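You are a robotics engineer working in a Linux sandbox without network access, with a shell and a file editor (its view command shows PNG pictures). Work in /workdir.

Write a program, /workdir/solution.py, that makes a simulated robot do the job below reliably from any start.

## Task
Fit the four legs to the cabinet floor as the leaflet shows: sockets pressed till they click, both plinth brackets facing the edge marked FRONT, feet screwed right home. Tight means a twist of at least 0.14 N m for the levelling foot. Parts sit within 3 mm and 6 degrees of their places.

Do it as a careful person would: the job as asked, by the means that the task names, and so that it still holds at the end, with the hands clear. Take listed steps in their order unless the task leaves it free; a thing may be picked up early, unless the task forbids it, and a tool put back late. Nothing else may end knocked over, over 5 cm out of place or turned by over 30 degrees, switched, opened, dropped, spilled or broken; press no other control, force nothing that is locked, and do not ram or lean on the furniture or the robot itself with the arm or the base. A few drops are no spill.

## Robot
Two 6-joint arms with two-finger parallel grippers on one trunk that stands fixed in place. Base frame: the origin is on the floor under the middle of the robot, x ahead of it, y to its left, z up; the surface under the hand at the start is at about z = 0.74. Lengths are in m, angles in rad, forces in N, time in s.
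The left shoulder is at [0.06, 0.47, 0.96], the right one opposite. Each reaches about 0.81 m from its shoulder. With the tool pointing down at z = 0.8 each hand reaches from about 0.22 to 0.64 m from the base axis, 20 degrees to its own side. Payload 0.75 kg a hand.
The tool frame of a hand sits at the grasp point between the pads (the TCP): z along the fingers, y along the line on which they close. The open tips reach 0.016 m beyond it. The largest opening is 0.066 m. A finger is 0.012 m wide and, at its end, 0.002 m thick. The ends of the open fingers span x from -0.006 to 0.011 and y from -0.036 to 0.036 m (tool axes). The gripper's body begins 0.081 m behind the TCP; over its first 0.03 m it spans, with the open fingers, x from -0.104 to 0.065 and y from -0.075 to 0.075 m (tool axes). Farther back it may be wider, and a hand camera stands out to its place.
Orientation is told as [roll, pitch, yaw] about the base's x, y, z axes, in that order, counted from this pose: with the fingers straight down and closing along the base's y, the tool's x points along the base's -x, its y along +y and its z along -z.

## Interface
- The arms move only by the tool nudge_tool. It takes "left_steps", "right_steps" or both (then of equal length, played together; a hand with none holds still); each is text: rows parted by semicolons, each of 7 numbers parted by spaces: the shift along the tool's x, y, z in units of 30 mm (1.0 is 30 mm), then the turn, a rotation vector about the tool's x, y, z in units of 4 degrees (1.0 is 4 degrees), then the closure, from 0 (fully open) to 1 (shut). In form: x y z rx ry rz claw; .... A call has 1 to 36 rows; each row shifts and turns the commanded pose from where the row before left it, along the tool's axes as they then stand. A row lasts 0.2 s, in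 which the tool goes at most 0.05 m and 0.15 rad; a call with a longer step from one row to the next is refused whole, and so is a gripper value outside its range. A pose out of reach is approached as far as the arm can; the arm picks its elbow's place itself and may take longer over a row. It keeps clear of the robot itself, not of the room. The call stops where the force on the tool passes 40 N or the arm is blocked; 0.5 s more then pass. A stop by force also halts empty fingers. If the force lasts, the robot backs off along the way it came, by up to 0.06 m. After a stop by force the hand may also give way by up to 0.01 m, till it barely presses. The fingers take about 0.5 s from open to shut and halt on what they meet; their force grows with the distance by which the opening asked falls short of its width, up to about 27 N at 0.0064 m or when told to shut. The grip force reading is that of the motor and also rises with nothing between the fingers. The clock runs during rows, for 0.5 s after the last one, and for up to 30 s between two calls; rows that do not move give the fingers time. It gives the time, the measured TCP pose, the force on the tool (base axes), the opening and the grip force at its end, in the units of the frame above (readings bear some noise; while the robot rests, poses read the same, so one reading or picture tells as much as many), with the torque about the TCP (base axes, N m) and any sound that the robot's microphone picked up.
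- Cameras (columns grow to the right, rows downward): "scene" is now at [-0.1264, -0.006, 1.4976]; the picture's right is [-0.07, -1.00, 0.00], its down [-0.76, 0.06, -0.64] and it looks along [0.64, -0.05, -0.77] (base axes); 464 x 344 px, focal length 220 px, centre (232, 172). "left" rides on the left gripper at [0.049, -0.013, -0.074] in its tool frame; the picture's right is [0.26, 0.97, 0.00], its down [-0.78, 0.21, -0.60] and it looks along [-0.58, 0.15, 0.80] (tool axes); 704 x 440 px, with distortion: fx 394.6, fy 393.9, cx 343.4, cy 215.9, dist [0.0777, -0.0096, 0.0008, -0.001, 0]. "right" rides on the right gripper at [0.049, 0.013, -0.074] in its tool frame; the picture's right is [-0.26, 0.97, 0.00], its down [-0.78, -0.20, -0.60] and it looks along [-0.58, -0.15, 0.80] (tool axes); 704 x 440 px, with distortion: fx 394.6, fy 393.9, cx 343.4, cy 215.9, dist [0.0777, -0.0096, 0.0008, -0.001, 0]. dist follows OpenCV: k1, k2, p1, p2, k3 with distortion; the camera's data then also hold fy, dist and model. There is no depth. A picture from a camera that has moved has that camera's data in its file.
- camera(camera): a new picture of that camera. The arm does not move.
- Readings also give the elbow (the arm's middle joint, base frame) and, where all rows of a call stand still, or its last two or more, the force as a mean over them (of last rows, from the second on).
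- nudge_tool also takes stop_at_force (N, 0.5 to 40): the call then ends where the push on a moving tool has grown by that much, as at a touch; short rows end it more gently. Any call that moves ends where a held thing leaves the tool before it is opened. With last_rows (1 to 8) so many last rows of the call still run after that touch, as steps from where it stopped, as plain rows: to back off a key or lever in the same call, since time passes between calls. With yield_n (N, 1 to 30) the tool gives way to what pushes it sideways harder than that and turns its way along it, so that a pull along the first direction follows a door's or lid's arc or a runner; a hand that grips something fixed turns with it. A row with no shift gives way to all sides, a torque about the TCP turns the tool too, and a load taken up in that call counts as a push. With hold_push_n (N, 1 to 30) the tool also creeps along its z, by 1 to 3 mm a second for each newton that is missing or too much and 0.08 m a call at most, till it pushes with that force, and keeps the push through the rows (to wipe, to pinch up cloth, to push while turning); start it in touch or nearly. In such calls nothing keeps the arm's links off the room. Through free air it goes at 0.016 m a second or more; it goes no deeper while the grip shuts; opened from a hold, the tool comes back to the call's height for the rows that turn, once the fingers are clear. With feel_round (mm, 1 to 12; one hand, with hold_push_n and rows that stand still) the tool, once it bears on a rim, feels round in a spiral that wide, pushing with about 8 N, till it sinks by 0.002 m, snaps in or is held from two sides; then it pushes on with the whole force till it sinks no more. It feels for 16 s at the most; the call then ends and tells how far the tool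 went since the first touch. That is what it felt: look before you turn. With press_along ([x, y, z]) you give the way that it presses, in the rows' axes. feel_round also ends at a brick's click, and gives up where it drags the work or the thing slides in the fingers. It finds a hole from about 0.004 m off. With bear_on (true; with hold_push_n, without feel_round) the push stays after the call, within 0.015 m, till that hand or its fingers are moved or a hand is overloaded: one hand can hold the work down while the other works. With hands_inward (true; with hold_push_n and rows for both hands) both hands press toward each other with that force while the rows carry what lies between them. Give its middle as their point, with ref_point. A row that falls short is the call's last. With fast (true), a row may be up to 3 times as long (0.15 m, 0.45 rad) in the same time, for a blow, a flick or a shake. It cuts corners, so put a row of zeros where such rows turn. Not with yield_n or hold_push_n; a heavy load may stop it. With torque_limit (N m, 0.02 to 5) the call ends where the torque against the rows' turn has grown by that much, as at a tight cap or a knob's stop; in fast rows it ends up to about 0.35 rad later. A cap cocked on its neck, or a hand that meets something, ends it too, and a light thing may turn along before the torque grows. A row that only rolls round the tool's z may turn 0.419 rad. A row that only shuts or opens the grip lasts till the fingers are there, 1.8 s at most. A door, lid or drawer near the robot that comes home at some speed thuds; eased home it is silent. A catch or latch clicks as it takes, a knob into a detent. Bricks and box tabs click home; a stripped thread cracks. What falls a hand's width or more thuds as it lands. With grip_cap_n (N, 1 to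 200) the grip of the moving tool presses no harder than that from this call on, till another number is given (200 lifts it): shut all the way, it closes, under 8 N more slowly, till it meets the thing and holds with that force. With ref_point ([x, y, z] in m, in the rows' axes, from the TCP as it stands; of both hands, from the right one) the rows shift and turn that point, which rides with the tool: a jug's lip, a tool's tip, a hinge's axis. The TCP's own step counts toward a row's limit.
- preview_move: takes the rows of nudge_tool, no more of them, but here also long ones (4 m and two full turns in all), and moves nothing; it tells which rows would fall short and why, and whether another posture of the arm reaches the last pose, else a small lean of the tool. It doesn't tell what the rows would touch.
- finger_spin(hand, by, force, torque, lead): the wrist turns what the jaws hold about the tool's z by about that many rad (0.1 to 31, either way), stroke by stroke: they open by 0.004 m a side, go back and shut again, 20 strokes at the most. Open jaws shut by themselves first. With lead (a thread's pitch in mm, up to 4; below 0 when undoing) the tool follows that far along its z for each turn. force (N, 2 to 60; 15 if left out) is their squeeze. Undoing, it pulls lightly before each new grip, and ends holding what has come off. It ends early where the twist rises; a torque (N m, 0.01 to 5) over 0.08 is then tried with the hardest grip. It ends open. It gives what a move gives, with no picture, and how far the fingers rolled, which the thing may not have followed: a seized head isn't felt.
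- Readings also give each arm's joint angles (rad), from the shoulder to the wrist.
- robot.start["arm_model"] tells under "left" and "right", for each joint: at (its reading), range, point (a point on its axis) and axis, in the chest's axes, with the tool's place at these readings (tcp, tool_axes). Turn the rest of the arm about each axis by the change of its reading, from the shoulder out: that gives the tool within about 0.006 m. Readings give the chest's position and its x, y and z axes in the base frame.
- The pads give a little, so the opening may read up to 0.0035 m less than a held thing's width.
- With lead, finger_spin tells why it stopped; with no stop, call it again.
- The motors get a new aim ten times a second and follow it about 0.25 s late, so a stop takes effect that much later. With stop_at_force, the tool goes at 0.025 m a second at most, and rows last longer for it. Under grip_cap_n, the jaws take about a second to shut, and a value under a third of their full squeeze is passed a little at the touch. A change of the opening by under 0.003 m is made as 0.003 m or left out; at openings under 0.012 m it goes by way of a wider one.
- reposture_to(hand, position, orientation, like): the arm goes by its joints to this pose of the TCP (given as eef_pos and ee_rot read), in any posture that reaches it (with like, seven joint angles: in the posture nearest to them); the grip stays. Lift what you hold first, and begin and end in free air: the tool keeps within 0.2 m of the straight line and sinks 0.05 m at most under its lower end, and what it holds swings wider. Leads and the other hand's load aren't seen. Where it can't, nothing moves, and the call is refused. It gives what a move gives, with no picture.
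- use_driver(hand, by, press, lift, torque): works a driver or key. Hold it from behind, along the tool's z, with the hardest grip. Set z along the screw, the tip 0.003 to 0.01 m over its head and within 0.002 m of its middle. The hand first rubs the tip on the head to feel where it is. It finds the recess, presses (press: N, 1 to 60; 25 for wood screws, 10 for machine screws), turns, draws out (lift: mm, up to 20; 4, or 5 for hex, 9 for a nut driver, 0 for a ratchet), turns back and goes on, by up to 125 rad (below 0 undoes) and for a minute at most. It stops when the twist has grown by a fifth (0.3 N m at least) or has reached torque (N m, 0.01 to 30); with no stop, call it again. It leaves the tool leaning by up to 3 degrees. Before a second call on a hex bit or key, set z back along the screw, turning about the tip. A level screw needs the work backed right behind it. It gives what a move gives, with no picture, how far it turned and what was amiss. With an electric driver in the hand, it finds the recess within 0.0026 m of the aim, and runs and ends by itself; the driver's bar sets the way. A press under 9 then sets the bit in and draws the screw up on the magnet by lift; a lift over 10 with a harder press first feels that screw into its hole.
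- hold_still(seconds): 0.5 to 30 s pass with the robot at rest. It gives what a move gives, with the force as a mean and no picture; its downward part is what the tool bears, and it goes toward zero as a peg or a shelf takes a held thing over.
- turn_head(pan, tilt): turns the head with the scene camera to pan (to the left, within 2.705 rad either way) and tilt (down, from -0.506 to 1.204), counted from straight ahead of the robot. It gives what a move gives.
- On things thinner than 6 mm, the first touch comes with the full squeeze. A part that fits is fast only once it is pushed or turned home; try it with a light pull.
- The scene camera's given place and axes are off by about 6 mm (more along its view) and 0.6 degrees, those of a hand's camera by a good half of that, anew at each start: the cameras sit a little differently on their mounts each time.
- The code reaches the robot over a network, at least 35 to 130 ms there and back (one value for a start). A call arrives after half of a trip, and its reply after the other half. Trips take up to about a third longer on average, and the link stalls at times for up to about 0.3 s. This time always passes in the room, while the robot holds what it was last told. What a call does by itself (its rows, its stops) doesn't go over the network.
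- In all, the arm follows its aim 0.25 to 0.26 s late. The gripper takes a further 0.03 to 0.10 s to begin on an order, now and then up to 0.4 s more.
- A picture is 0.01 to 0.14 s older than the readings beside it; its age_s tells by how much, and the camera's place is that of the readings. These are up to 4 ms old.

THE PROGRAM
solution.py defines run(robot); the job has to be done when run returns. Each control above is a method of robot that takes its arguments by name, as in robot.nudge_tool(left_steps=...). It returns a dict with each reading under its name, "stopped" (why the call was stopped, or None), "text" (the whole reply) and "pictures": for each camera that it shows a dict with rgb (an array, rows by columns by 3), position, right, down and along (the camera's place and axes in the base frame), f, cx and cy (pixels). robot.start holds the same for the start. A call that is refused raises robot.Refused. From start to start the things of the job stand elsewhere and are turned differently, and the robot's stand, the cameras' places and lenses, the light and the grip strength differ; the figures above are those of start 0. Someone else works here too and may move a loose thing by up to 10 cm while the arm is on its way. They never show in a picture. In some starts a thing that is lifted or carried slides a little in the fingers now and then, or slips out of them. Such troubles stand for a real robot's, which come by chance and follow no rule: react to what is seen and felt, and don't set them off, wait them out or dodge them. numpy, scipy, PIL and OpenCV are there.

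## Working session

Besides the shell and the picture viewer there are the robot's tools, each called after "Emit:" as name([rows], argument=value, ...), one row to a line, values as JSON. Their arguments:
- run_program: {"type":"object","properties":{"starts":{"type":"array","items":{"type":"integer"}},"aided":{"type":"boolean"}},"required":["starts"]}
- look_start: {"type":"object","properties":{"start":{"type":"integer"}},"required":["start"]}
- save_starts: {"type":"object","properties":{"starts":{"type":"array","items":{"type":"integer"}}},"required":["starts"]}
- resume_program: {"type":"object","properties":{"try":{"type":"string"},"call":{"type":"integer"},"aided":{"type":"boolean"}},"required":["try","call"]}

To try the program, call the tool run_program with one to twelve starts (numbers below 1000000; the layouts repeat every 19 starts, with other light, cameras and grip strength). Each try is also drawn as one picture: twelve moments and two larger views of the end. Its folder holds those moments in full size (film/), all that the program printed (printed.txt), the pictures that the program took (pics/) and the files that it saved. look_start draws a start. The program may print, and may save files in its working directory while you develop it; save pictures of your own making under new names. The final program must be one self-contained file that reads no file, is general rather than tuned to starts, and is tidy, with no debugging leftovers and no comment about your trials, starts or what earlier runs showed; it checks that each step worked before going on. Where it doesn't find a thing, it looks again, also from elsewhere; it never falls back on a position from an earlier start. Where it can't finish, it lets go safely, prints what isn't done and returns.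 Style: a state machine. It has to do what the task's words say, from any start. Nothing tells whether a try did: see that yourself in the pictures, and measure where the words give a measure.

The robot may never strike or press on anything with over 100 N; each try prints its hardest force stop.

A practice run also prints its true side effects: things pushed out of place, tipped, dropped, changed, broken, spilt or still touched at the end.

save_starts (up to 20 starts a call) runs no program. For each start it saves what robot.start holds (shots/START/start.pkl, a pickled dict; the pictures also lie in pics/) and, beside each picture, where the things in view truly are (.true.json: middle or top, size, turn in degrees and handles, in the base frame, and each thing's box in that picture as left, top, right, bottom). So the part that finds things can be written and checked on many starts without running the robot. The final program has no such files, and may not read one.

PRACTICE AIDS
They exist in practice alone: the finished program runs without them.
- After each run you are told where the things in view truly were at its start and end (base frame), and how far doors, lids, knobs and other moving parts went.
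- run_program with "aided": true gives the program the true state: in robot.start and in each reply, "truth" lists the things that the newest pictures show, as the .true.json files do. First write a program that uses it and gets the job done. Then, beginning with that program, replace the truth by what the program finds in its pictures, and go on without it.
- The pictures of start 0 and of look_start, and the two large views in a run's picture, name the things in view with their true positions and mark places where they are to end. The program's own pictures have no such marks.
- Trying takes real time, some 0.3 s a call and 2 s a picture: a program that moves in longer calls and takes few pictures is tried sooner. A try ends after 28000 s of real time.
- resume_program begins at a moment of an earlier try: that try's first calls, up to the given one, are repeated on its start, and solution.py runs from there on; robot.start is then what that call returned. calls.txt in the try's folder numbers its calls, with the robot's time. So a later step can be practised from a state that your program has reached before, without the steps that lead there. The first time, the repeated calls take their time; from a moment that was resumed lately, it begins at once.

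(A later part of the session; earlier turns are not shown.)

```bash
cd /workdir && cat src/70_job.py
```

```text
# ----------------------------------------------------------------------------
# The job, as a state machine: each state is a method that returns the next one
# ----------------------------------------------------------------------------

# Hand poses for the left arm, mirrored for the right: x, y, z, yaw, tilt.
FLOOR_VIEWS = [(-0.20, 0.11, 0.20, -10, 0), (-0.15, 0.10, 0.13, -35, 0), (-0.12, 0.13, 0.10, -10, 18),
               (-0.15, 0.04, 0.10, 25, 0), (-0.05, 0.14, 0.12, -65, 10)]
STOCK_VIEWS = [(0.27, 0.21, 0.96, 0, 0), (0.27, 0.36, 0.96, 0, 0), (0.45, 0.35, 0.96, 0, 0), (0.45, 0.21, 0.96, 0, 0)]
SEARCH_VIEWS = [(0.22, 0.07, 0.96, 0, 0), (0.38, 0.07, 0.96, 0, 0), (0.20, 0.30, 0.98, 0, -10), (0.22, 0.50, 0.96, 0, 0),
                (0.42, 0.50, 0.96, 0, 0), (0.56, 0.30, 0.96, 0, 0)]
PARKED = (0.28, 0.36, 0.98, 0, 0)
EMPTY_HEIGHT = 0.865
TIGHT = 0.25
MOST_SETBACKS = 30


def view_for(arm, view, origin=(0, 0, 0)):
    x, y, z, yaw, tilt = view
    return arm.within_reach(tool_at(np.add(origin, (x, arm.sign * y, z)), arm.sign * yaw * DEG, tilt * DEG), 0.95)


class Dropped(Exception):
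    """The part has left the fingers."""


class Stuck(Exception):
    """The job cannot go on."""


class Job:
    """arm is the arm at work and part what it works on. While that is held, grip is the tool's
    pose in the part's frame, place its goal on the floor, and leg that goal's leg, if it is a seat."""

    def __init__(self, robot):
        self.robot = robot
        self.arms = [Arm(robot, "left"), Arm(robot, "right")]
        self.bench = self.origin = None
        self.arm = self.part = self.grip = self.place = self.leg = None
        self.holding = self.drawn = False
        self.trouble = np.array([0.3, 0.3, TABLE_HEIGHT])
        self.setbacks = 0

    def run(self):
        state = self.survey
        state = getattr(self, "first", state)  #dbg
        try:
            while state:
                log("== STATE", state.__name__, self.part and self.part.kind.name, self.arm and self.arm.side, self.leg)  #dbg
                if getattr(self.robot, "truth", None): log("truth", [(t["name"][-6:], *t["centre"], t["yaw"] + 90, t["tilt"]) for t in self.robot.truth if self.part and self.part.kind.name in t["name"]])  #dbg
                self.checkpoint(state)  #dbg
                try:
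                    state = state()
                except Dropped:
                    state = self.recover
        except (Stuck, self.robot.Refused) as reason:
            print("Stopping:", reason)
            log(traceback.format_exc())  #dbg
        self.withdraw()
        self.report()

    def checkpoint(self, state):  #dbg
        robot, self.robot = self.robot, None  #dbg
        for arm in self.arms: arm.robot = None  #dbg
        if state.__name__ in ("choose", "recover"): keep("job", (state.__name__, snapshot(self)))  #dbg
        self.robot = robot  #dbg
        for arm in self.arms: arm.robot = robot  #dbg

    def setback(self, what):
        print("Setback:", what)
        log("SETBACK", what)  #dbg
        self.setbacks += 1
        if self.setbacks > MOST_SETBACKS:
            raise Stuck("too many setbacks")

    # States

    def survey(self):
        """Finds the floor with the head camera, then calibrates each arm on it."""
        for arm in self.arms:
            arm.move(view_for(arm, PARKED))
        picture, floor = self.overview()
        self.bench = Bench(Survey(self.arms, floor), find_leaflet(picture))
        for arm in self.arms:
            mounted, seen = False, 0
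            for view in FLOOR_VIEWS:
                arm.move(view_for(arm, view, self.bench.floor[:3, 3]))
                mounted = mounted or arm.find_mount()
                seen += self.bench.sight_floor(arm, arm.look())
            self.park(arm)
            if not mounted or seen < len(FLOOR_VIEWS) - 1:
                self.setback("the %s hand's camera did not find the floor or its fingers" % arm.side)
                return self.survey
        self.origin = self.bench.floor
        return self.take_stock

    def take_stock(self):
        """Looks for the missing parts, beginning where the trouble was, and at last for toppled ones too."""
        first = not self.bench.known
        for toppled in ([False, True] if first else [True]):
            views = [(arm, view_for(arm, view)) for arm in self.arms for view in STOCK_VIEWS + SEARCH_VIEWS * toppled]
            if toppled:
                views.sort(key=lambda entry: np.linalg.norm(entry[1][:2, 3] + (0.12, 0) - self.trouble[:2]))
            for arm, view in views:
                if not self.bench.missing():
                    return self.choose
                self.travel(arm, view)
                self.bench.take_stock(arm.look(), toppled)
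        if self.bench.missing():
            raise Stuck("not found: " + ", ".join(kind.name for kind in self.bench.missing()))
        return self.choose

    def choose(self):
        """Takes the steps in the leaflet's order, each with the part, hand and grip that come easiest."""
        bench = self.bench
        self.part = next((part for part in bench.parts if part.leg and not part.fast), None)
        if self.part:
            return self.tighten if self.part.kind is FOOT else self.press_home
        if not self.drawn and all(bench.fitted(SOCKET, leg) for leg in FRONT_LEGS):
            return self.draw_floor
        kind = next((kind for kind in KINDS if self.open_legs(kind)), None)
        if kind is None:
            return self.return_floor
        if not bench.loose(kind):
            return self.take_stock
        routes = self.routes(kind, [part for part in bench.loose(kind) if bench.on_floor([part.middle[:2]])[0]])
        ways = [(*routes.take(part.pose, bench.terrain(without=[part])), part) for part in bench.loose(kind)]
        cost, self.arm, self.grip, self.part = min(ways, key=lambda way: way[0] + 15 * apart(way[3].pose, bench.floor))
        log("chosen", kind.name, self.arm.side, round(cost, 1), xyz(self.part.pose), "tilt", round(np.arccos(-self.grip[2, 2]) / DEG))  #dbg
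        if cost == np.inf:
            raise Stuck("no way to take a " + kind.name)
        return self.pick

    def pick(self):
        """Finds the part again from just above it, takes it and lifts it clear."""
        arm, part, bench = self.arm, self.part, self.bench
        for _ in range(3):
            expected = part.pose
            self.travel(arm, self.viewpoint(part, self.grip))
            picture = arm.look()
            if not bench.confirm(picture, part):
                return self.lose(part, "a %s is not where it was" % part.kind.name)
            if apart(expected, part.pose) < 0.01:
                break
        if part.racked:
            others = [other for other in bench.loose() if other.racked and other is not part and apart(other.pose, part.pose) < 0.2]
            bench.square_rack([part] + [other for other in others if bench.confirm(picture, other, count=400)])
        if effort(arm, part.pose @ self.grip[None], bench.terrain(without=[part]))[0] == np.inf:
            self.setback("a %s needs another grip" % part.kind.name)
            return self.choose
        if not self.close_on(arm, part, self.grip):
            return self.lose(part, "the fingers did not get hold of a " + part.kind.name)
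        self.grip = nudged(self.grip, gap(part.pose @ self.grip, arm.pose) * (1, 0, 1, 0, 1, 0))
        bench.known.remove(part)
        bench.pockets += [bench.pocket(part)] if part.racked else []
        self.holding, self.place = True, None
        arm.move(raised(arm.pose, 0.012 + part.racked * STEM_LENGTH), speed=0.06)
        self.check_hold()
        return self.carry

    def carry(self):
        """Brings the part over its next place, and from there measures both it and the floor."""
        arm, kind, bench = self.arm, self.part.kind, self.bench
        for _ in range(5):
            if self.place is None or not self.feasible():
                cost, self.place, self.leg = self.routes(kind).put(arm, self.grip)
                log("place", round(cost, 1), self.leg, xyz(self.place))  #dbg
                if cost == np.inf:
                    self.setback("a %s cannot be put anywhere as it is held" % kind.name)
                    self.place, self.leg = inverse(bench.floor) @ self.part.pose, None
                    return self.set_down
            self.travel(arm, self.lookout())
            picture, floor = arm.look(), bench.floor
            self.measure_grip(picture)
            if self.track_floor(arm, self.past_part(picture)) and apart(floor, bench.floor) < 0.01 and self.feasible():
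                self.check_support(picture)
                self.travel(arm, self.above_place())
                return self.insert if self.leg else self.set_down
        raise Stuck("the place for a %s could not be measured" % kind.name)

    def set_down(self):
        """Stands the part down, for the other hand or for another grip."""
        arm, part = self.arm, self.part
        target = self.bench.floor @ self.place @ self.grip
        if apart(arm.pose, target) > 0.04:
            self.travel(arm, raised(target, 0.02 + part.racked * STEM_LENGTH))
        arm.line_up(target, inverse(self.grip)[:3, 3], (0.010, 0.006, 0.003, 0.003), 0.0025)
        self.check_hold()
        arm.press(raised(target, -0.004), 0)
        log("down", f6(gap(self.bench.floor @ self.place, arm.pose @ inverse(self.grip))), arm.force)  #dbg
        pose = slid(self.bench.floor @ self.place, arm.pose @ inverse(self.grip))
        self.bench.known.append(Part(part.kind, pose, part.racked and pose[2, 3] < part.pose[2, 3] + 0.004, 1.0))
        self.let_go(arm)
        return self.choose

    def insert(self):
        """Slides the part into its seat and presses it home."""
        arm, part, kind = self.arm, self.part, self.part.kind
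        target = self.bench.floor @ self.place @ self.grip
        entry = raised(target, kind.lead - 0.009)
        heights = kind.lead + np.array([0.011, 0.008, 0.005] + [0.003] * 5)
        arm.line_up(target, moved(inverse(self.grip), (0, 0, kind.corners[:, 2].min())), heights, 0.0011)
        self.check_hold()
        clicks = arm.clicks
        arm.follow(entry, speed=0.03)
        if self.height_over(entry) > 0.004:
            arm.press(entry, 7)
        self.check_hold()
        if self.height_over(entry) > 0.005:
            self.setback("a %s did not enter its seat" % kind.name)
            arm.follow(raised(target, kind.lead + 0.02), speed=0.05)
            return self.carry
        arm.follow(target, speed=0.04)
        part.fast = self.bear_down(kind, target, clicks) and kind is not FOOT
        part.leg, part.racked, part.place = self.leg, False, on_leg(self.leg, kind.seat, yaw_of(self.place))
        self.bench.known.append(part)
        self.let_go(arm)
        part.fast = part.fast or (kind is SOCKET and arm.clicks > clicks)
        return self.choose

    def press_home(self):
        """Takes a part that is not yet home anew, and presses it again."""
        part = self.part
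        self.setback("a %s is not home" % part.kind.name)
        if not self.take_hold(part):
            return self.lose(part, "a %s is not in its seat" % part.kind.name)
        clicks = self.arm.clicks
        part.fast = self.bear_down(part.kind, part.pose @ self.grip, clicks)
        self.let_go(self.arm)
        part.fast = part.fast or (part.kind is SOCKET and self.arm.clicks > clicks)
        return self.choose

    def draw_floor(self):
        """Draws the floor nearer by its front sockets, with both hands."""
        bench = self.bench
        for arm, leg in zip(self.arms, FRONT_LEGS):
            if not self.take_hold(bench.fitted(SOCKET, leg), arm):
                raise Stuck("a front socket could not be taken hold of")
        floor, goal = bench.floor, bench.work_place(self.arms)
        holds = {arm: inverse(floor) @ arm.pose for arm in self.arms}
        count = int((apart(floor, goal) + 0.2 * abs(yaw_of(goal) - yaw_of(floor))) / 0.007) + 2
        for arm in self.arms:
            arm.anchor()
        move_together({arm: [raised(blend(floor, goal, (k + 1) / count) @ hold, -0.002) for k in range(count)]
                       for arm, hold in holds.items()})
        reached = blend(*(arm.pose @ inverse(hold) for arm, hold in holds.items()), 0.5)
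        log("drawn", xyz(goal), xyz(reached))  #dbg
        bench.survey.loosen(5, 2, reached)
        for arm in self.arms:
            self.let_go(arm)
        self.drawn = apart(reached, goal) < 0.015
        if not self.drawn:
            self.setback("the floor did not come along")
        return self.choose

    def tighten(self):
        """Screws a foot in till the twist rises, and checks that it has gone all the way down."""
        foot = self.part
        if not self.take_hold(foot):
            return self.lose(foot, "a foot is not in its tube")
        arm, rolled, stops = self.arm, 0.0, 0
        for _ in range(5):
            reply = arm.read(self.robot.finger_spin(hand=arm.side, by=31, force=15, torque=TIGHT, lead=THREAD_PITCH))
            rolled += abs(reply.get("fingers rolled", 0.0))
            stops = stops + 1 if "twist" in (reply["stopped"] or "") else 0
            if stops == 2:
                break
        log("spun", rolled, f6(gap(foot.pose @ self.grip, arm.pose)))  #dbg
        self.let_go(arm)
        foot.place = on_leg(foot.leg, FOOT.seat - THREAD_LENGTH)
        proud = self.side_view(arm, foot)[2]
        foot.fast = stops == 2 and proud < 0.003
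        if not foot.fast:
            foot.place = raised(foot.place, np.clip(proud, 0, THREAD_LENGTH))
            self.setback("a foot is not right home")
        return self.choose

    def return_floor(self):
        """Pushes the floor back to where it lay, with two fingertips on its front edge."""
        arm, bench = self.arms[self.origin[1, 3] < 0], self.bench
        self.travel(arm, view_for(arm, FLOOR_VIEWS[0], bench.floor[:3, 3]))
        self.track_floor(arm, arm.look())
        floor = bench.floor
        way = moved(inverse(floor), self.origin[:3, 3])
        if way[0] > 0.04:
            way[0] -= 0.015
            way[1] = np.clip(way[1], -0.15 * way[0], 0.15 * way[0])

            def pusher(offset, tilt):
                return floor @ tool_at(np.add((-FLOOR_HALF[0], 0, -0.009), offset), 0, tilt * DEG) @ frame(-FINGERTIP)

            start = pusher((-0.016, 0, 0), 4)
            self.travel(arm, raised(start, 0.035))
            arm.line_up(start, FINGERTIP, (0.016, 0.006, 0), 0)
            arm.follow(pusher((0, 0, 0), 4), pusher(way * (1, 1, 0), 4 + 150 * way[0]), speed=0.04)
            pushed = moved(inverse(floor) @ arm.pose, FINGERTIP) + (FLOOR_HALF[0], 0, 0)
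            bench.survey.loosen(8, 4, floor @ frame(pushed))
            arm.move(shifted(arm.pose, (-0.012, 0, 0.01)), shifted(arm.pose, (-0.012, 0, 0.04)), speed=0.08)
        return self.square_brackets

    def square_brackets(self):
        """The brackets turn freely on their tubes: two fingertips on the plate set each square to the front."""
        for arm, leg in zip(self.arms, FRONT_LEGS):
            bracket = self.bench.fitted(BRACKET, leg)
            for _ in range(4):
                askew = self.side_view(arm, bracket)[5]
                bracket.fast = abs(askew) < 2 * DEG
                if bracket.fast:
                    break
                face = bracket.pose @ tool_at((BRACKET.corners[:, 0].min(), 0, 0.007), 0, 30 * DEG) @ frame(-FINGERTIP)
                ahead = self.bench.floor[:3, 0]
                arm.grip(0.034)
                arm.move(shifted(face, -0.03 * ahead))
                for distance in (0.02, 0.014):
                    arm.move(shifted(face, -distance * ahead))
                arm.follow(shifted(face, 0.004 * ahead), speed=0.02)
                log("squared", f6(gap(face, arm.pose)), arm.force)  #dbg
                arm.follow(shifted(face, -0.02 * ahead), speed=0.04)
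                arm.grip(FULL_OPENING)
        return None

    def recover(self):
        """Opens the hand that has lost its part, and goes looking for that."""
        self.holding = False
        self.trouble = self.arm.pose[:3, 3]
        self.setback("a %s slipped out" % self.part.kind.name)
        self.arm.grip(FULL_OPENING)
        self.bench.forget(self.trouble, 0.1)
        return self.take_stock

    # Steps that the states share

    def open_legs(self, kind):
        return [leg for leg in kind.legs if not self.bench.fitted(kind, leg) and (self.drawn or leg in FRONT_LEGS)]

    def routes(self, kind, without=()):
        return Routes(self.arms, self.bench.terrain(without=without), kind, self.bench.floor, self.open_legs(kind))

    def lose(self, part, why):
        """Gives up what was known round a part that is not as expected."""
        self.setback(why)
        self.trouble, part.leg = part.middle, None
        self.bench.forget(self.trouble, 0.4 if part.racked else 0.12)
        self.bench.pockets = [] if part.racked else self.bench.pockets
        return self.take_stock

    def overview(self):
        """A picture of the head camera and the floor's pose in it; the head turns till it is found."""
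        for pan, tilt in (None, None), (0, 0.85), (0.25, 0.7), (-0.25, 1.0):
            if pan is not None:
                self.robot.turn_head(pan=pan, tilt=tilt)
            picture = Picture(self.robot.camera(camera="scene")["pictures"]["scene"])
            floor = find_floor(picture)
            if floor is not None:
                return picture, floor
        raise Stuck("the cabinet floor was not found")

    def track_floor(self, arm, picture):
        """Measures the floor in the arm's picture. If it is not there, it is sought from farther off, and False returned."""
        bench = self.bench
        bench.survey.loosen(2, 0.6)
        if bench.sight_floor(arm, picture):
            return True
        self.setback("the floor is not where it was")
        self.travel(arm, view_for(arm, PARKED))
        bench.survey.loosen(15, 3, self.overview()[1])
        for view in FLOOR_VIEWS[:2]:
            self.travel(arm, raised(view_for(arm, view, bench.floor[:3, 3]), 0.04))
            again = arm.look()
            again.screens = picture.screens
            bench.sight_floor(arm, again)
        return False

    def park(self, arm):
        parked = view_for(arm, PARKED)
        if arm.claw < 1 and (abs(arm.pose[1, 3]) < 0.3 or arm.pose[2, 3] < 0.93):
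            arm.move(*way_over(arm, parked, self.bench.terrain(0.016), HAND, EMPTY_HEIGHT))

    def travel(self, arm, target):
        """Takes an arm over everything to the target, after the other one has made way."""
        self.park(self.arms[arm is self.arms[0]])
        if apart(arm.pose, target) < 0.03 and np.linalg.norm(gap(arm.pose, target)[3:]) < 10 * DEG:
            arrived = arm.move(target)
        else:
            arrived = arm.move(*way_over(arm, target, self.bench.terrain(0.016), self.bulk(), 0 if self.holding else EMPTY_HEIGHT))
        self.check_hold()
        if not arrived:
            self.setback("the %s arm was stopped on its way" % arm.side)
            arm.move(raised(arm.pose, 0.04))
            self.travel(arm, target)

    def viewpoint(self, part, grip):
        """Where the open hand stands clear above a part, and has it in full view."""
        target = part.pose @ grip
        rise = moved(part.pose, part.kind.corners)[:, 2].max() + 0.016 - moved(target, HAND)[:, 2].min()
        view = target @ frame((0.012, 0, -rise))
        view = raised(view, target[2, 3] + rise - view[2, 3])
        return raised(view, max(0.014 - self.bench.terrain().clearance(view, HAND), 0))

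    def close_on(self, arm, part, grip):
        """Comes down round a part and shuts the fingers; if they do not find it, they open and rise again."""
        target = part.pose @ grip
        arm.move(raised(target, 0.014), speed=0.1)
        if apart(arm.pose, raised(target, 0.014)) < 0.009:
            arm.line_up(target, PAD, (0.005, 0, 0, 0, 0), 0.002)
        log("close_on", f6(gap(target, arm.pose)))  #dbg
        if apart(arm.pose, target) < 0.005:
            arm.grip(0)
            if -0.004 < arm.opening - part.kind.width < 0.002:
                return True
        arm.grip(FULL_OPENING)
        arm.move(raised(arm.pose, 0.05), speed=0.1)
        return False

    def take_hold(self, part, arm=None):
        """Grips a fitted part as uprightly as an arm can; a foot dead on its axis, for turning."""
        kind, bench = part.kind, self.bench
        grips = np.array([tool_at((0, 0, -0.002), turn * DEG) for turn in ALL_ROUND]) if kind is FOOT else kind.grips
        terrain = bench.terrain(without=[part])
        costs = {one: effort(one, part.pose @ grips, terrain) + 2 * kind.misfit(grips) for one in ([arm] if arm else self.arms)}
        self.arm = arm = min(costs, key=lambda one: costs[one].min())
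        self.grip = grips[costs[arm].argmin()]
        if costs[arm].min() == np.inf:
            raise Stuck("a fitted %s is out of reach" % kind.name)
        for _ in range(3):
            self.travel(arm, self.viewpoint(part, self.grip))
            picture = arm.look()
            if self.track_floor(arm, picture):
                break
        fit = bench.examine(picture, bench.fitted(kind, part.leg), 1.5, 1, height=3)
        log("hold", kind.name, round(fit.match, 2), int(fit.support), f6(gap(part.pose, fit.seen)))  #dbg
        shot(picture, "hold", [(kind.shape, fit.pose)])  #dbg
        return fit.match > 0.5 and self.close_on(arm, part, self.grip)

    def let_go(self, arm):
        self.holding = False
        arm.grip(FULL_OPENING)
        arm.move(raised(arm.pose, 0.025), speed=0.08)

    def check_hold(self):
        if self.holding and self.arm.opening < self.part.kind.width - 0.008:
            raise Dropped

    def above_place(self):
        return raised(self.bench.floor @ self.place @ self.grip, 0.02 + (self.part.kind.lead if self.leg else 0))

    def lookout(self):
        """A pose near the place from where the camera sees the floor well, past the held part."""
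        arm, above, terrain, rated = self.arm, self.above_place(), self.bench.terrain(), []
        back = unit(above[:3, 0] * (1, 1, 0))
        for behind, aside in np.mgrid[0:0.17:0.04, -0.04:0.05:0.04].reshape(2, -1).T:
            view = arm.within_reach(shifted(above, behind * back + aside * np.cross(UP, back)), 0.96)
            view = raised(view, max(0.012 - terrain.clearance(view, self.bulk()), 0))
            blur = self.bench.blur(self.past_part(arm.sited(arm.lens, view)), self.place[:3, 3])
            rated.append((blur + 10 * apart(view, above) + effort(arm, view[None], terrain)[0] / 5, view))
        log("lookout", [round(entry[0], 1) for entry in rated])  #dbg
        return min(rated, key=lambda entry: entry[0])[1]

    def past_part(self, picture):
        picture.screens.append((self.part.kind.shape, inverse(self.arm.mount) @ inverse(self.grip), 0.002))
        return picture

    def bulk(self):
        """Points on the hand and on what it holds."""
        return np.vstack([HAND, moved(inverse(self.grip), self.part.kind.corners)]) if self.holding else HAND

    def feasible(self):
        tool = self.bench.floor @ self.place @ self.grip
        return effort(self.arm, tool[None], self.bench.terrain())[0] + (self.part.kind.misfit(self.grip) if self.leg else 0) < np.inf

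    def measure_grip(self, picture):
        """Finds how the part lies between the fingers; it may have slid along them or swung round their line."""
        arm, kind = self.arm, self.part.kind
        pads = transport(self.grip @ frame(PAD))
        turn = transport(frame(kind.centre))[:, 5] * (4 if kind is BRACKET else 1) * DEG
        for wider in (1, 3):
            sigma = np.r_[2.5e-3 * wider, 0.7e-3, 2.5e-3 * wider, 1 * DEG, 3 * DEG * wider, 0.5 * DEG]
            doubt = pads @ np.diag(sigma ** 2) @ pads.T + np.outer(turn, turn)
            fit = locate(picture, kind.shape, inverse(arm.mount) @ inverse(self.grip), doubt, 1500 * wider)
            log("held", kind.name, round(fit.match, 2), int(fit.support), f6(gap(inverse(self.grip), arm.mount @ fit.pose)), arm.opening)  #dbg
            if fit.match > 0.7:
                break
        shot(picture, "held", [(kind.shape, fit.pose)])  #dbg
        if fit.match > 0.5:
            self.grip = inverse(arm.mount @ fit.pose)

    def check_support(self, picture):
        """Centres the place on the part that is to take the held one."""
        if self.leg and self.part.kind is not SOCKET:
            support = self.bench.fitted(SOCKET if self.part.kind is TUBE else TUBE, self.leg)
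            fit = self.bench.examine(picture, support, 1.0, 0.5, height=0.5, count=300)
            log("support", round(fit.match, 2), int(fit.support), f6(gap(support.pose, fit.seen)))  #dbg
            shot(picture, "support", [(support.kind.shape, fit.pose)])  #dbg

    def height_over(self, target):
        height = self.arm.pose[2, 3] - target[2, 3]
        log("height", f6(np.r_[self.arm.pose[:3, 3] - target[:3, 3], gap(target, self.arm.pose)[3:]]), self.arm.force, self.arm.clicks)  #dbg
        return height

    def bear_down(self, kind, target, clicks):
        """Presses harder and harder till a socket clicks, or another part is all the way down."""
        arm = self.arm
        for push in kind.pushes:
            steady = arm.press(target, push)
            home = self.height_over(target) < 0.002
            home = arm.clicks > clicks if kind is SOCKET else home
            if home or not steady:
                break
        arm.press(target, 0)
        return home

    def side_view(self, arm, part):
        """Looks at a fitted part from the front, and gives the twist by which it is off its place."""
        bench = self.bench
        for offset, tilt in ((-0.085, 0, 0.045), 20), ((-0.06, 0, 0.06), 10):
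            view = arm.within_reach(part.pose @ tool_at(offset, 0, tilt * DEG), 0.95)
            self.travel(arm, raised(view, max(0.012 - bench.terrain().clearance(view, HAND), 0)))
            picture = arm.look()
            if self.track_floor(arm, picture):
                fit = bench.examine(picture, bench.fitted(part.kind, part.leg), 0.7, 8, height=5 if part.kind is FOOT else 1)
                log("side", part.kind.name, round(fit.match, 2), int(fit.support), f6(gap(part.pose, fit.seen)))  #dbg
                shot(picture, "side", [(part.kind.shape, fit.pose)])  #dbg
                if fit.match > 0.55:
                    return gap(part.pose, fit.seen)
        return np.full(6, np.inf)

    def withdraw(self):
        """Sets down what is held, and takes both hands clear."""
        if self.holding:
            self.place = inverse(self.bench.floor) @ self.part.pose
            self.set_down()
        for arm in self.arms:
            if arm.claw > 0:
                self.let_go(arm)
        for arm in self.arms if self.bench else []:
            self.park(arm)

    def report(self):
        undone = ["%s of the %s %s leg" % (kind.name, "front" if leg[0] < 0 else "back", "left" if leg[1] > 0 else "right")
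                  for kind in KINDS for leg in kind.legs if not (self.bench and getattr(self.bench.fitted(kind, leg), "fast", False))]
        print("Not done: " + ", ".join(undone) if undone else "All four legs are fitted.")


def run(robot):
    robot = Tap(robot)  #dbg
    Job(robot).run()
```

```bash
cd /workdir && cat src/50_kinds.py src/55_planner.py src/60_bench.py src/45_survey.py
```

```text
# ----------------------------------------------------------------------------
# The kinds of part, and the ways to hold them
# ----------------------------------------------------------------------------

PAD = np.array([0.0033, 0, 0.008])
FINGERTIP = np.array([-0.0014, 0, 0.016])
THREAD_PITCH, THREAD_LENGTH = 3.0, 0.0117


class Kind:
    """seat is how high the part's frame stands over the floor once it is put in, lead how
    far it slides to get there, and pushes are the forces that are tried on it in turn.
    It is held at grip_height, from the given turns, and tilted by at most fit_tilt when put in."""

    def __init__(self, name, shape, legs, symmetry, seat, lead, pushes, width, grip_height, turns, fit_tilt, racked=None):
        self.name, self.shape, self.legs, self.symmetry = name, shape, legs, symmetry
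        self.seat, self.lead, self.pushes = seat, lead, pushes
        self.width, self.fit_tilt, self.racked = width, fit_tilt * DEG, racked
        self.corners = np.vstack(shape.corners)
        self.bulk = Shape(shape.colour)
        self.bulk.hull(self.corners)
        self.centre = np.array([0, 0, grip_height])
        self.round = symmetry > 2
        tilts = np.array([0, 8, 15, 22, 29, 36, 43]) * DEG
        self.grips = np.array([tool_at(self.centre, turn * DEG, tilt) @ frame(-PAD) for turn in turns for tilt in tilts])
        self.awkward = np.repeat(list(turns.values()), len(tilts))
        self.rests = [self.resting(np.eye(4))]

    def resting(self, pose):
        """The pose lifted or lowered till the part touches the level z = 0."""
        return raised(pose, -moved(pose, self.corners)[:, 2].min())

    def misfit(self, grips):
        """What it costs to put the part in with these grips."""
        tilt = np.arccos(np.clip(-grips[..., 2, 2], -1, 1))
        return np.where(tilt < self.fit_tilt, 2 * (tilt / self.fit_tilt) ** 2, np.inf)


LEGS = [(-1, 1), (-1, -1), (1, 1), (1, -1)]
FRONT_LEGS = LEGS[:2]
ALL_ROUND = dict.fromkeys(range(0, 360, 15), 0.0)
SOCKET = Kind("socket", socket_shape(), LEGS, symmetry=2, seat=0.0, lead=PEG_LENGTH, pushes=(12, 22, 30, 35, 45),
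              width=0.040, grip_height=0.021, turns={0: 0.0, 180: 0.0, 90: 0.2, 270: 0.2}, fit_tilt=18)
TUBE = Kind("tube", tube_shape(), LEGS, symmetry=4, seat=SOCKET_TOP, lead=TENON_LENGTH, pushes=(12, 22, 30),
            width=0.032, grip_height=0.040, turns=ALL_ROUND, fit_tilt=18, racked=0.030)
BRACKET = Kind("bracket", bracket_shape(), FRONT_LEGS, symmetry=1, seat=SOCKET_TOP + FLANGE_TOP,
               lead=TUBE_TOP - FLANGE_TOP, pushes=(3, 10), width=0.042, grip_height=0.011,
               turns={side + off: (off / 25) ** 2 for side in (0, 180) for off in range(-33, 34, 11)}, fit_tilt=26)
FOOT = Kind("foot", foot_shape(), LEGS, symmetry=12, seat=SOCKET_TOP + TUBE_TOP + THREAD_LENGTH,
            lead=STEM_LENGTH - THREAD_LENGTH, pushes=(2, 6), width=0.052, grip_height=0.008, turns=ALL_ROUND,
            fit_tilt=26, racked=0.034)
KINDS = [SOCKET, TUBE, BRACKET, FOOT]


def on_leg(leg, height, yaw=0.0):
    """A pose on a leg's axis, in the floor's frame."""
    return upright(leg[0] * LEG_X, leg[1] * LEG_Y, height, yaw)


class Part:
    """A part on the bench. merit tells how well it was seen; once it is fitted it has a
    leg, and a place in the floor's frame."""

    def __init__(self, kind, pose, racked=False, merit=0.0):
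        self.kind, self.pose, self.racked, self.merit = kind, pose, racked, merit
        self.leg = self.place = None
        self.fast = False

    @property
    def middle(self):
        return moved(self.pose, self.kind.centre)
# ----------------------------------------------------------------------------
# Choosing grips and ways that the arms can reach without touching anything
# ----------------------------------------------------------------------------

def hand_points():
    """Points on the open hand, with some room to spare round all but the fingertips."""
    points = []
    for share in (0, 0.15, 0.35, 0.6, 1.0):
        xs = np.array([-0.0014, 0.0035, 0.0083]) + share * np.array([-0.021, 0, 0.013])
        ys = FULL_OPENING / 2 + np.array([0, 0.002]) + share * np.array([0.005, 0.024])
        points += [(x, w * y, 0.016 - 0.051 * share) for x in xs for y in ys for w in (1, -1)]
    points += [(x, y, -0.075) for x in np.linspace(-0.108, 0.069, 7) for y in np.linspace(-0.08, 0.08, 6)]
    points += [(x, y, -0.111) for x in (-0.11, 0.071) for y in np.linspace(-0.08, 0.08, 6)]
    points += [(x, y, z) for x, z in ((0.035, -0.056), (0.072, -0.066)) for y in (-0.035, 0, 0.035)]
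    points += [(x, y, z) for z in (-0.16, -0.22) for x, y in ring_points(0.06, np.arange(8) * np.pi / 4)]
    return np.array(points)


HAND = hand_points()


class Terrain:
    """The height of everything on the table, on a grid, with each thing widened by a margin."""
    CELL, CORNER, SIZE = 0.004, np.array([0.0, -0.8]), np.array([280, 400])
    DECK_EDGE, DECK_TOP = 0.175, 0.84

    def __init__(self, table, things, margin):
        heights = np.full(self.SIZE, table, np.float32)
        heights[:round(self.DECK_EDGE / self.CELL)] = self.DECK_TOP
        solids = [moved(pose, corners) for shape, pose in things for corners in shape.corners]
        for corners in sorted(solids, key=lambda corners: corners[:, 2].max()):
            outline = cv2.convexHull(np.ascontiguousarray(self.cells(corners)[:, ::-1]))
            cv2.fillConvexPoly(heights, outline, max(corners[:, 2].max(), table))
        width = 2 * round(margin / self.CELL) + 1
        self.heights = cv2.dilate(heights, cv2.getStructuringElement(cv2.MORPH_ELLIPSE, (width, width)))

    def cells(self, points):
        return np.clip(np.rint((points[..., :2] - self.CORNER) / self.CELL), 0, self.SIZE - 1).astype(np.int32)

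    def clearance(self, poses, points):
        """For each pose, how high the lowest of its points stands over what is under it."""
        placed = points @ poses[..., :3, :3].swapaxes(-1, -2) + poses[..., None, :3, 3]
        cells = self.cells(placed)
        return (placed[..., 2] - self.heights[cells[..., 0], cells[..., 1]]).min(-1)


def effort(arm, tools, terrain):
    """What it costs the arm to work with its tool at each of these poses; endless where it cannot."""
    wrist = arm.wrist(tools)
    stretch = np.linalg.norm(wrist + 0.015 * UP, axis=-1) / arm.span
    outward = unit(wrist * (1, 1, 0))
    slope = np.arcsin(unit(wrist)[..., 2]) - np.arccos(np.minimum(stretch, 1))
    under = outward * np.sin(slope)[..., None] - UP * np.cos(slope)[..., None]
    across = np.cross(UP, outward)
    bend, sway = np.sum(tools[..., :3, 2] * under, -1), np.sum(tools[..., :3, 2] * across, -1)
    roll = np.arctan2(-np.sum(tools[..., :3, 1] * outward, -1), np.sum(tools[..., :3, 1] * across, -1))
    lean = np.arccos(np.clip(-tools[..., 2, 2], -1, 1))
    cost = (np.maximum(stretch - 0.88, 0) / 0.06) ** 2 + (lean / (20 * DEG)) ** 2 + 0.5 * (roll / (90 * DEG)) ** 2
    cost += (np.maximum(0.5 - bend, 0) / 0.2) ** 2
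    fine = (stretch < 0.972) & (stretch > 0.35) & (bend > 0.12 + 0.2 * np.abs(sway)) & (np.abs(roll) < 125 * DEG)
    fine[fine] = terrain.clearance(tools[fine], HAND) > 0
    return np.where(fine, cost, np.inf)


class Routes:
    """The cheapest ways for a part into one of the open seats, if need be by way of
    setting it down on the floor and taking it anew, with another grip or hand."""
    STOPS = [(-0.10, 0), (-0.10, 0.035), (-0.10, -0.035), (-0.065, 0), (-0.03, 0)]
    REGRASP = 4.0

    def __init__(self, arms, terrain, kind, floor, legs):
        self.kind, self.terrain, self.floor = kind, terrain, floor
        turns = np.arange(kind.symmetry) * 2 * np.pi / kind.symmetry
        self.legs = [leg for leg in legs for _ in turns]
        homes = [floor @ on_leg(leg, kind.seat, turn) for leg in legs for turn in turns]
        stops = np.array([floor @ upright(x, y, 0, yaw * DEG) @ rest for rest in kind.rests
                          for x, y in self.STOPS for yaw in range(0, 360, 15)])
        self.places = np.concatenate([homes, stops[terrain.clearance(stops, kind.corners) > -0.001]])
        self.home = np.arange(len(self.places)) < len(homes)
        self.to_go = np.where(self.home, 0.0, np.inf)
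        efforts = {arm: effort(arm, self.places[:, None] @ kind.grips, terrain) for arm in arms}
        for _ in range(1 + len(kind.rests)):
            ahead = self.to_go[:, None] + np.where(self.home[:, None], kind.misfit(kind.grips), 0)
            self.onward = {arm: (efforts[arm] + ahead).min(0) + kind.awkward for arm in arms}
            taken = np.min([(efforts[arm] + self.onward[arm]).min(1) for arm in arms], 0)
            self.to_go = np.where(self.home, 0.0, taken + self.REGRASP)

    def take(self, pose, terrain):
        """The cost, arm and grip of the best way to take the part from where it lies."""
        costs = {arm: effort(arm, pose @ self.kind.grips, terrain) + onward for arm, onward in self.onward.items()}
        arm = min(costs, key=lambda arm: costs[arm].min())
        return costs[arm].min(), arm, self.kind.grips[costs[arm].argmin()]

    def put(self, arm, grip):
        """For the part as it is held: the cost of its best place, that place on the floor, and its leg if it is a seat."""
        costs = effort(arm, self.places @ grip, self.terrain) + np.where(self.home, self.kind.misfit(grip), self.to_go)
        best = costs.argmin()
        return costs[best], inverse(self.floor) @ self.places[best], self.legs[best] if self.home[best] else None


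def way_over(arm, target, terrain, points, lowest):
    """Poses that lead up, across and down to the target with the points of the tool clear of everything."""
    start, turning = arm.pose, arm.posture(target) - arm.angles
    count = int(max(apart(start, target) / 0.038, np.linalg.norm(turning[3:]) / 0.2)) + 1
    path = np.array([frame(start[:3, 3] + share * (target[:3, 3] - start[:3, 3]),
                           arm.true_chain(arm.angles + share * turning)[0][:3, :3]) for share in np.linspace(0, 1, count + 1)])
    height = max((path[:, 2, 3] - terrain.clearance(path, points)).max() + 0.012, lowest)
    path = [arm.within_reach(raised(pose, max(height - pose[2, 3], 0))) for pose in path]
    return path[:1] + path + path[-1:] + [target]
# ----------------------------------------------------------------------------
# What is known of the bench
# ----------------------------------------------------------------------------

TABLE_HEIGHT = 0.74


def find_in_scene(picture, shape, rest, spots, yaws, least):
    """The level pose at which a large shape best fits the head camera's picture, or None."""
    doubt = doubt_of(spread(10, 6, 1, 3))
    fits = [locate(picture, shape, inverse(picture.pose) @ pose, doubt, 300, 1)
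            for pose in detect(picture, shape, rest, spots, yaws * DEG, 0.05, 4)]
    best = max(fits, key=lambda fit: fit.support, default=None)
    log("scene", [round(fit.match, 2) for fit in fits], best and xyz(picture.pose @ best.pose))  #dbg
    return levelled(picture.pose @ best.pose, rest[2, 3]) if best and best.match > least else None


def find_floor(picture):
    top = TABLE_HEIGHT + FLOOR_THICK
    labels = picture.spots(picture.shows("blue"), top, 0.012)
    return find_in_scene(picture, FLOOR, frame((-np.mean(LABEL_X), 0, top)), labels, np.arange(-90, 90, 5), 0.5)


def find_leaflet(picture):
    spots = np.mgrid[0.55:0.92:0.015, -0.3:0.3:0.015].reshape(2, -1).T
    return find_in_scene(picture, LEAFLET, frame((0, 0, TABLE_HEIGHT)), spots, np.arange(-24, 25, 4), 0.6)


class Bench:
    """The floor, the parts that are not in a hand, and what else stands on the table."""

    def __init__(self, survey, leaflet):
        self.survey = survey
        self.fixtures = [] if leaflet is None else [(LEAFLET, leaflet)]
        self.known, self.pockets = [], []

    @property
    def floor(self):
        return self.survey.floor

    @property
    def table(self):
        return self.floor[2, 3] - FLOOR_THICK

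    @property
    def parts(self):
        for part in self.known:
            if part.leg:
                part.pose = self.floor @ part.place
        return self.known

    def loose(self, kind=None):
        return [part for part in self.parts if not part.leg and kind in (None, part.kind)]

    def fitted(self, kind, leg):
        return next((part for part in self.parts if part.kind is kind and part.leg == leg), None)

    def missing(self):
        return [kind for kind in KINDS if sum(part.kind is kind for part in self.known) < len(kind.legs)]

    def forget(self, point, radius):
        """Drops what was known of the loose things round a point."""
        self.known = [part for part in self.parts if part.leg or np.linalg.norm((part.middle - point)[:2]) > radius]

    def pocket(self, part):
        return POCKET, levelled(part.pose, self.table)

    def terrain(self, margin=0.006, without=(), floor=True):
        parts = [part for part in self.parts if floor or not part.leg]
        things = [(part.kind.shape, part.pose) for part in parts if part not in without]
        things += [self.pocket(part) for part in parts if part.racked] + self.pockets + self.fixtures
        return Terrain(self.table, things + [(FLOOR, self.floor)] * floor, margin)

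    def on_floor(self, spots):
        return np.all(np.abs(moved(inverse(self.floor), np.c_[spots, np.zeros(len(spots))])[:, :2]) < FLOOR_HALF, 1)

    def screened(self, picture, target=None):
        """The picture with screens for the parts that may hide the target, or the floor."""
        view, screened = inverse(picture.pose), copy.copy(picture)
        near = [part for part in self.parts if part is not target
                and np.linalg.norm(part.middle - (target.middle if target else self.floor[:3, 3])) < (0.12 if target else 0.35)]
        screened.screens = picture.screens + [(part.kind.bulk, view @ part.pose, 0.0 if target else 0.002) for part in near]
        if target and target.racked:
            screened.screens.append((POCKET, view @ self.pocket(target)[1], 0.0))
        return screened

    def sight_floor(self, arm, picture):
        found = self.survey.sight(arm, self.screened(picture))
        picture.pose = arm.pose @ arm.mount
        return found

    def blur(self, picture, point):
        """How poorly a picture would tell where a point of the floor lies, in mm."""
        pose = inverse(picture.pose) @ self.floor
        outline = Outline(self.screened(picture), FLOOR, pose)
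        slopes = (pose_slopes(picture, pose, outline.points, outline.normals)[1] @ transport(frame(point)))[:, [0, 1, 5]]
        doubt = np.linalg.inv(slopes.T @ slopes / 30 ** 2 + 1e3 * np.eye(3))
        return 1e3 * np.sqrt(np.diag(doubt) @ (1, 1, 0.05 ** 2)) + max(50 - len(slopes), 0)

    def examine(self, picture, part, shift, turn, height=0.7, count=1500):
        """Fits a part near where it is expected, within about so many mm and degrees."""
        level = transport(frame(rotation=part.pose[:3, :3].T))
        upright_round = part.kind.round and lean_of(part.pose) < 10 * DEG
        turn = 0.1 if upright_round and (part.kind is FOOT or part.racked or part.leg) else turn
        doubt = level @ doubt_of(spread(shift, height, 0.4, turn)) @ level.T
        fit = locate(self.screened(picture, part), part.kind.shape, inverse(picture.pose) @ part.pose, doubt, count, 1 + (count > 500))
        fit.seen = picture.pose @ fit.pose
        return fit

    def confirm(self, picture, part, shift=8, turn=6, count=1500):
        """Looks for a loose part where it is expected, and corrects its place."""
        fit = self.examine(picture, part, shift, turn, count=count)
        log("confirm", part.kind.name, round(fit.match, 2), int(fit.support), f6(gap(part.pose, fit.seen)))  #dbg
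        if count > 500: shot(picture, part.kind.name, [(part.kind.shape, fit.pose)])  #dbg
        if fit.match < 0.55 or fit.support < 50:
            return False
        part.pose = slid(part.pose, fit.seen)
        return True

    def square_rack(self, parts):
        """The tubes' square ends are hidden in the rack, but they are turned like its rows."""
        ways = [complex(*(a.pose - b.pose)[:2, 3]) for a in parts for b in parts if a is not b and a.kind is b.kind]
        if ways:
            yaw = np.angle(sum(way ** 4 / abs(way) ** 2 for way in ways)) / 4
            for part in self.loose():
                if part.racked:
                    turn = wrap(yaw - yaw_of(part.pose), np.pi / 2)
                    part.pose = part.pose @ upright(yaw=turn)
            log("rack yaw", round(yaw / DEG, 1), len(ways))  #dbg

    def candidates(self, picture, kind, toppled):
        """Parts of a kind that may be in the picture, in the rack or resting on the table or the floor."""
        mask = picture.shows(kind.shape.colour)
        rests = [(rest, level) for rest in (kind.rests if toppled else kind.rests[:1]) for level in (0, FLOOR_THICK)]
        if kind.racked:
            rests = [(frame((0, 0, kind.racked)), None)] + rests * toppled
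        for rest, level in rests:
            rest = raised(rest, self.table + (level or 0))
            middle = moved(rest, kind.centre)
            spots = picture.spots(mask, middle[2], 0.004, 0.55)
            spots = spots[self.on_floor(spots) == bool(level)]
            turns = kind.symmetry if abs(rest[2, 2]) > 0.99 else 1
            yaws = [0.0] if kind.round and turns > 1 else np.arange(0, 360 / turns, 10) * DEG
            for pose in detect(picture, kind.shape, shifted(rest, middle * (-1, -1, 0)), spots, yaws, 0.025, len(kind.legs) + 2):
                yield Part(kind, pose, level is None)

    def take_stock(self, picture, toppled=False):
        """Adds the parts that the picture shows, where no better seen one is known."""
        for kind in self.missing():
            for part in self.candidates(picture, kind, toppled):
                rivals = [other for other in self.parts if np.linalg.norm((other.middle - part.middle)[:2]) < 0.035]
                if any(other.leg or other.merit > 0.8 for other in rivals):
                    continue
                known, self.known = self.known, [other for other in self.known if other not in rivals]
                fit = self.examine(picture, part, 3, 6, count=150)
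                part.pose, part.merit = slid(part.pose, fit.seen), fit.match * min(fit.support / 100, 1)
                found = fit.match > 0.68 and part.merit > max([0.55] + [other.merit for other in rivals])
                self.known = self.known + [part] if found else known
                if found: log("stock", kind.name, part.racked, round(fit.match, 2), int(fit.support), xyz(part.pose))  #dbg
        self.square_rack([part for part in self.loose() if part.racked])
        shot(picture, "stock", [(part.kind.shape, inverse(picture.pose) @ part.pose) for part in self.parts])  #dbg
        keep("stock", (plain(picture), self.floor, picture.screens[0][1]))  #dbg

    def work_place(self, arms):
        """Where the floor has to lie for all legs to be in easy reach, without being drawn into anything."""
        floor, terrain = self.floor, self.terrain(margin=0.008, floor=False)
        rim = raised(np.eye(4), 0.002 - FLOOR_THICK)
        rim = moved(rim, np.vstack(FLOOR.points[:4]))
        options = np.mgrid[0.38:0.47:0.01, -0.08:0.081:0.01, -15:16:3].reshape(3, -1).T
        places = np.array([upright(x, y, floor[2, 3], yaw * DEG) for x, y, yaw in options])
        stretch = np.max([np.min([np.linalg.norm(arm.wrist(places @ on_leg(leg, FOOT.seat + 0.02) @ tool_at((0, 0, 0))), axis=1)
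                                  / arm.span for arm in arms], 0) for leg in LEGS], 0)
        blocked = sum(terrain.clearance(floor + share * (places - floor), rim) < 0 for share in np.linspace(0.2, 1, 5))
        way = np.linalg.norm((places - floor)[:, :2, 3], axis=1) + 0.1 * np.abs(options[:, 2] * DEG - yaw_of(floor))
        best = np.argmin(100 * np.maximum(stretch - 0.935, 0) + 3 * blocked + 10 * way)
        log("work place", options[best], round(stretch[best], 3), blocked[best])  #dbg
        return places[best]
# ----------------------------------------------------------------------------
# Calibration of both arms on the cabinet floor, whose place is tracked with them
# ----------------------------------------------------------------------------

class Survey:
    """Least squares over the sightings of the floor. The unknowns are the errors of
    both arms, then the floor's x, y, z and yaw."""

    def __init__(self, arms, floor):
        self.arms = arms
        self.state = np.r_[np.zeros(2 * len(ERROR_SIGMA)), floor[:3, 3], yaw_of(floor)]
        self.covariance = np.diag(np.r_[ERROR_SIGMA, ERROR_SIGMA, 0, 0, 0.01, 0] ** 2)
        self.loosen(15, 3)

    @property
    def floor(self):
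        return upright(*self.state[-4:])

    def loosen(self, shift, turn, expected=None):
        """Allows for the floor having moved by about so many mm and degrees, from the expected pose if one is given."""
        if expected is not None:
            self.state[[-4, -3, -1]] = *expected[:2, 3], yaw_of(expected)
        self.covariance[[-4, -3, -1], [-4, -3, -1]] += np.square([shift / 1e3, shift / 1e3, turn * DEG])
        self.prior, self.stiffness, self.sightings = self.state.copy(), np.linalg.inv(self.covariance), []

    def slopes(self, arm, angles):
        """The floor's expected pose in the camera's frame, and its twist for each unknown."""
        tool, rates = arm.error_slopes(angles)
        floor, own = self.floor, self.arms.index(arm) * len(ERROR_SIGMA) + np.arange(len(ERROR_SIGMA))
        table = np.zeros((6, len(self.state)))
        table[:3, own] = -rates[:3] - np.cross(rates[3:].T, floor[:3, 3] - tool[:3, 3]).T
        table[3:, own] = -rates[3:]
        table[[0, 1, 2, 5], [-4, -3, -2, -1]] = 1
        return inverse(tool @ arm.mount) @ floor, np.kron(np.eye(2), floor[:3, :3].T) @ table

    def sight(self, arm, picture, least=30):
        """Looks for the floor in the arm's newest picture and learns from it."""
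        pose, table = self.slopes(arm, arm.angles)
        doubt = table @ self.covariance @ table.T
        count = 8000 if np.trace(doubt[:3, :3]) > 1e-4 else 500
        fit = locate(picture, FLOOR, pose, 2 * doubt + doubt_of(spread(1, 1, 0.3, 0.3)), count)
        log("sight", arm.side, round(fit.match, 2), int(fit.support), f6(gap(inverse(pose) @ inverse(arm.mount), inverse(fit.pose) @ inverse(arm.mount))))  #dbg
        shot(picture, "floor", [(FLOOR, fit.pose)])  #dbg
        if fit.match < 0.6 or fit.support < least:
            return False
        at_tool = transport(inverse(fit.pose) @ inverse(arm.mount))
        noise = at_tool @ np.diag(spread(0.5, 0.5, 0.12, 0.12) ** 2) @ at_tool.T
        weight = np.linalg.inv(np.linalg.inv(fit.information + np.eye(6)) + noise)
        self.sightings.append((arm, arm.angles, fit.pose, weight))
        for robust in (False, False, True):
            self.update(robust)
        picture.pose = arm.pose @ arm.mount
        return True

    def update(self, robust):
        normal, pull = self.stiffness.copy(), self.stiffness @ (self.prior - self.state)
        for arm, angles, seen, weight in self.sightings:
            pose, table = self.slopes(arm, angles)
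            miss = gap(pose, seen)
            trust = 1 / (1 + miss @ weight @ miss / 15) if robust else 1.0
            normal += trust * table.T @ weight @ table
            pull += trust * table.T @ weight @ miss
        self.covariance = np.linalg.inv(normal)
        self.state = self.state + self.covariance @ pull
        self.arms[0].errors, self.arms[1].errors = self.state[:-4].reshape(2, -1)
```

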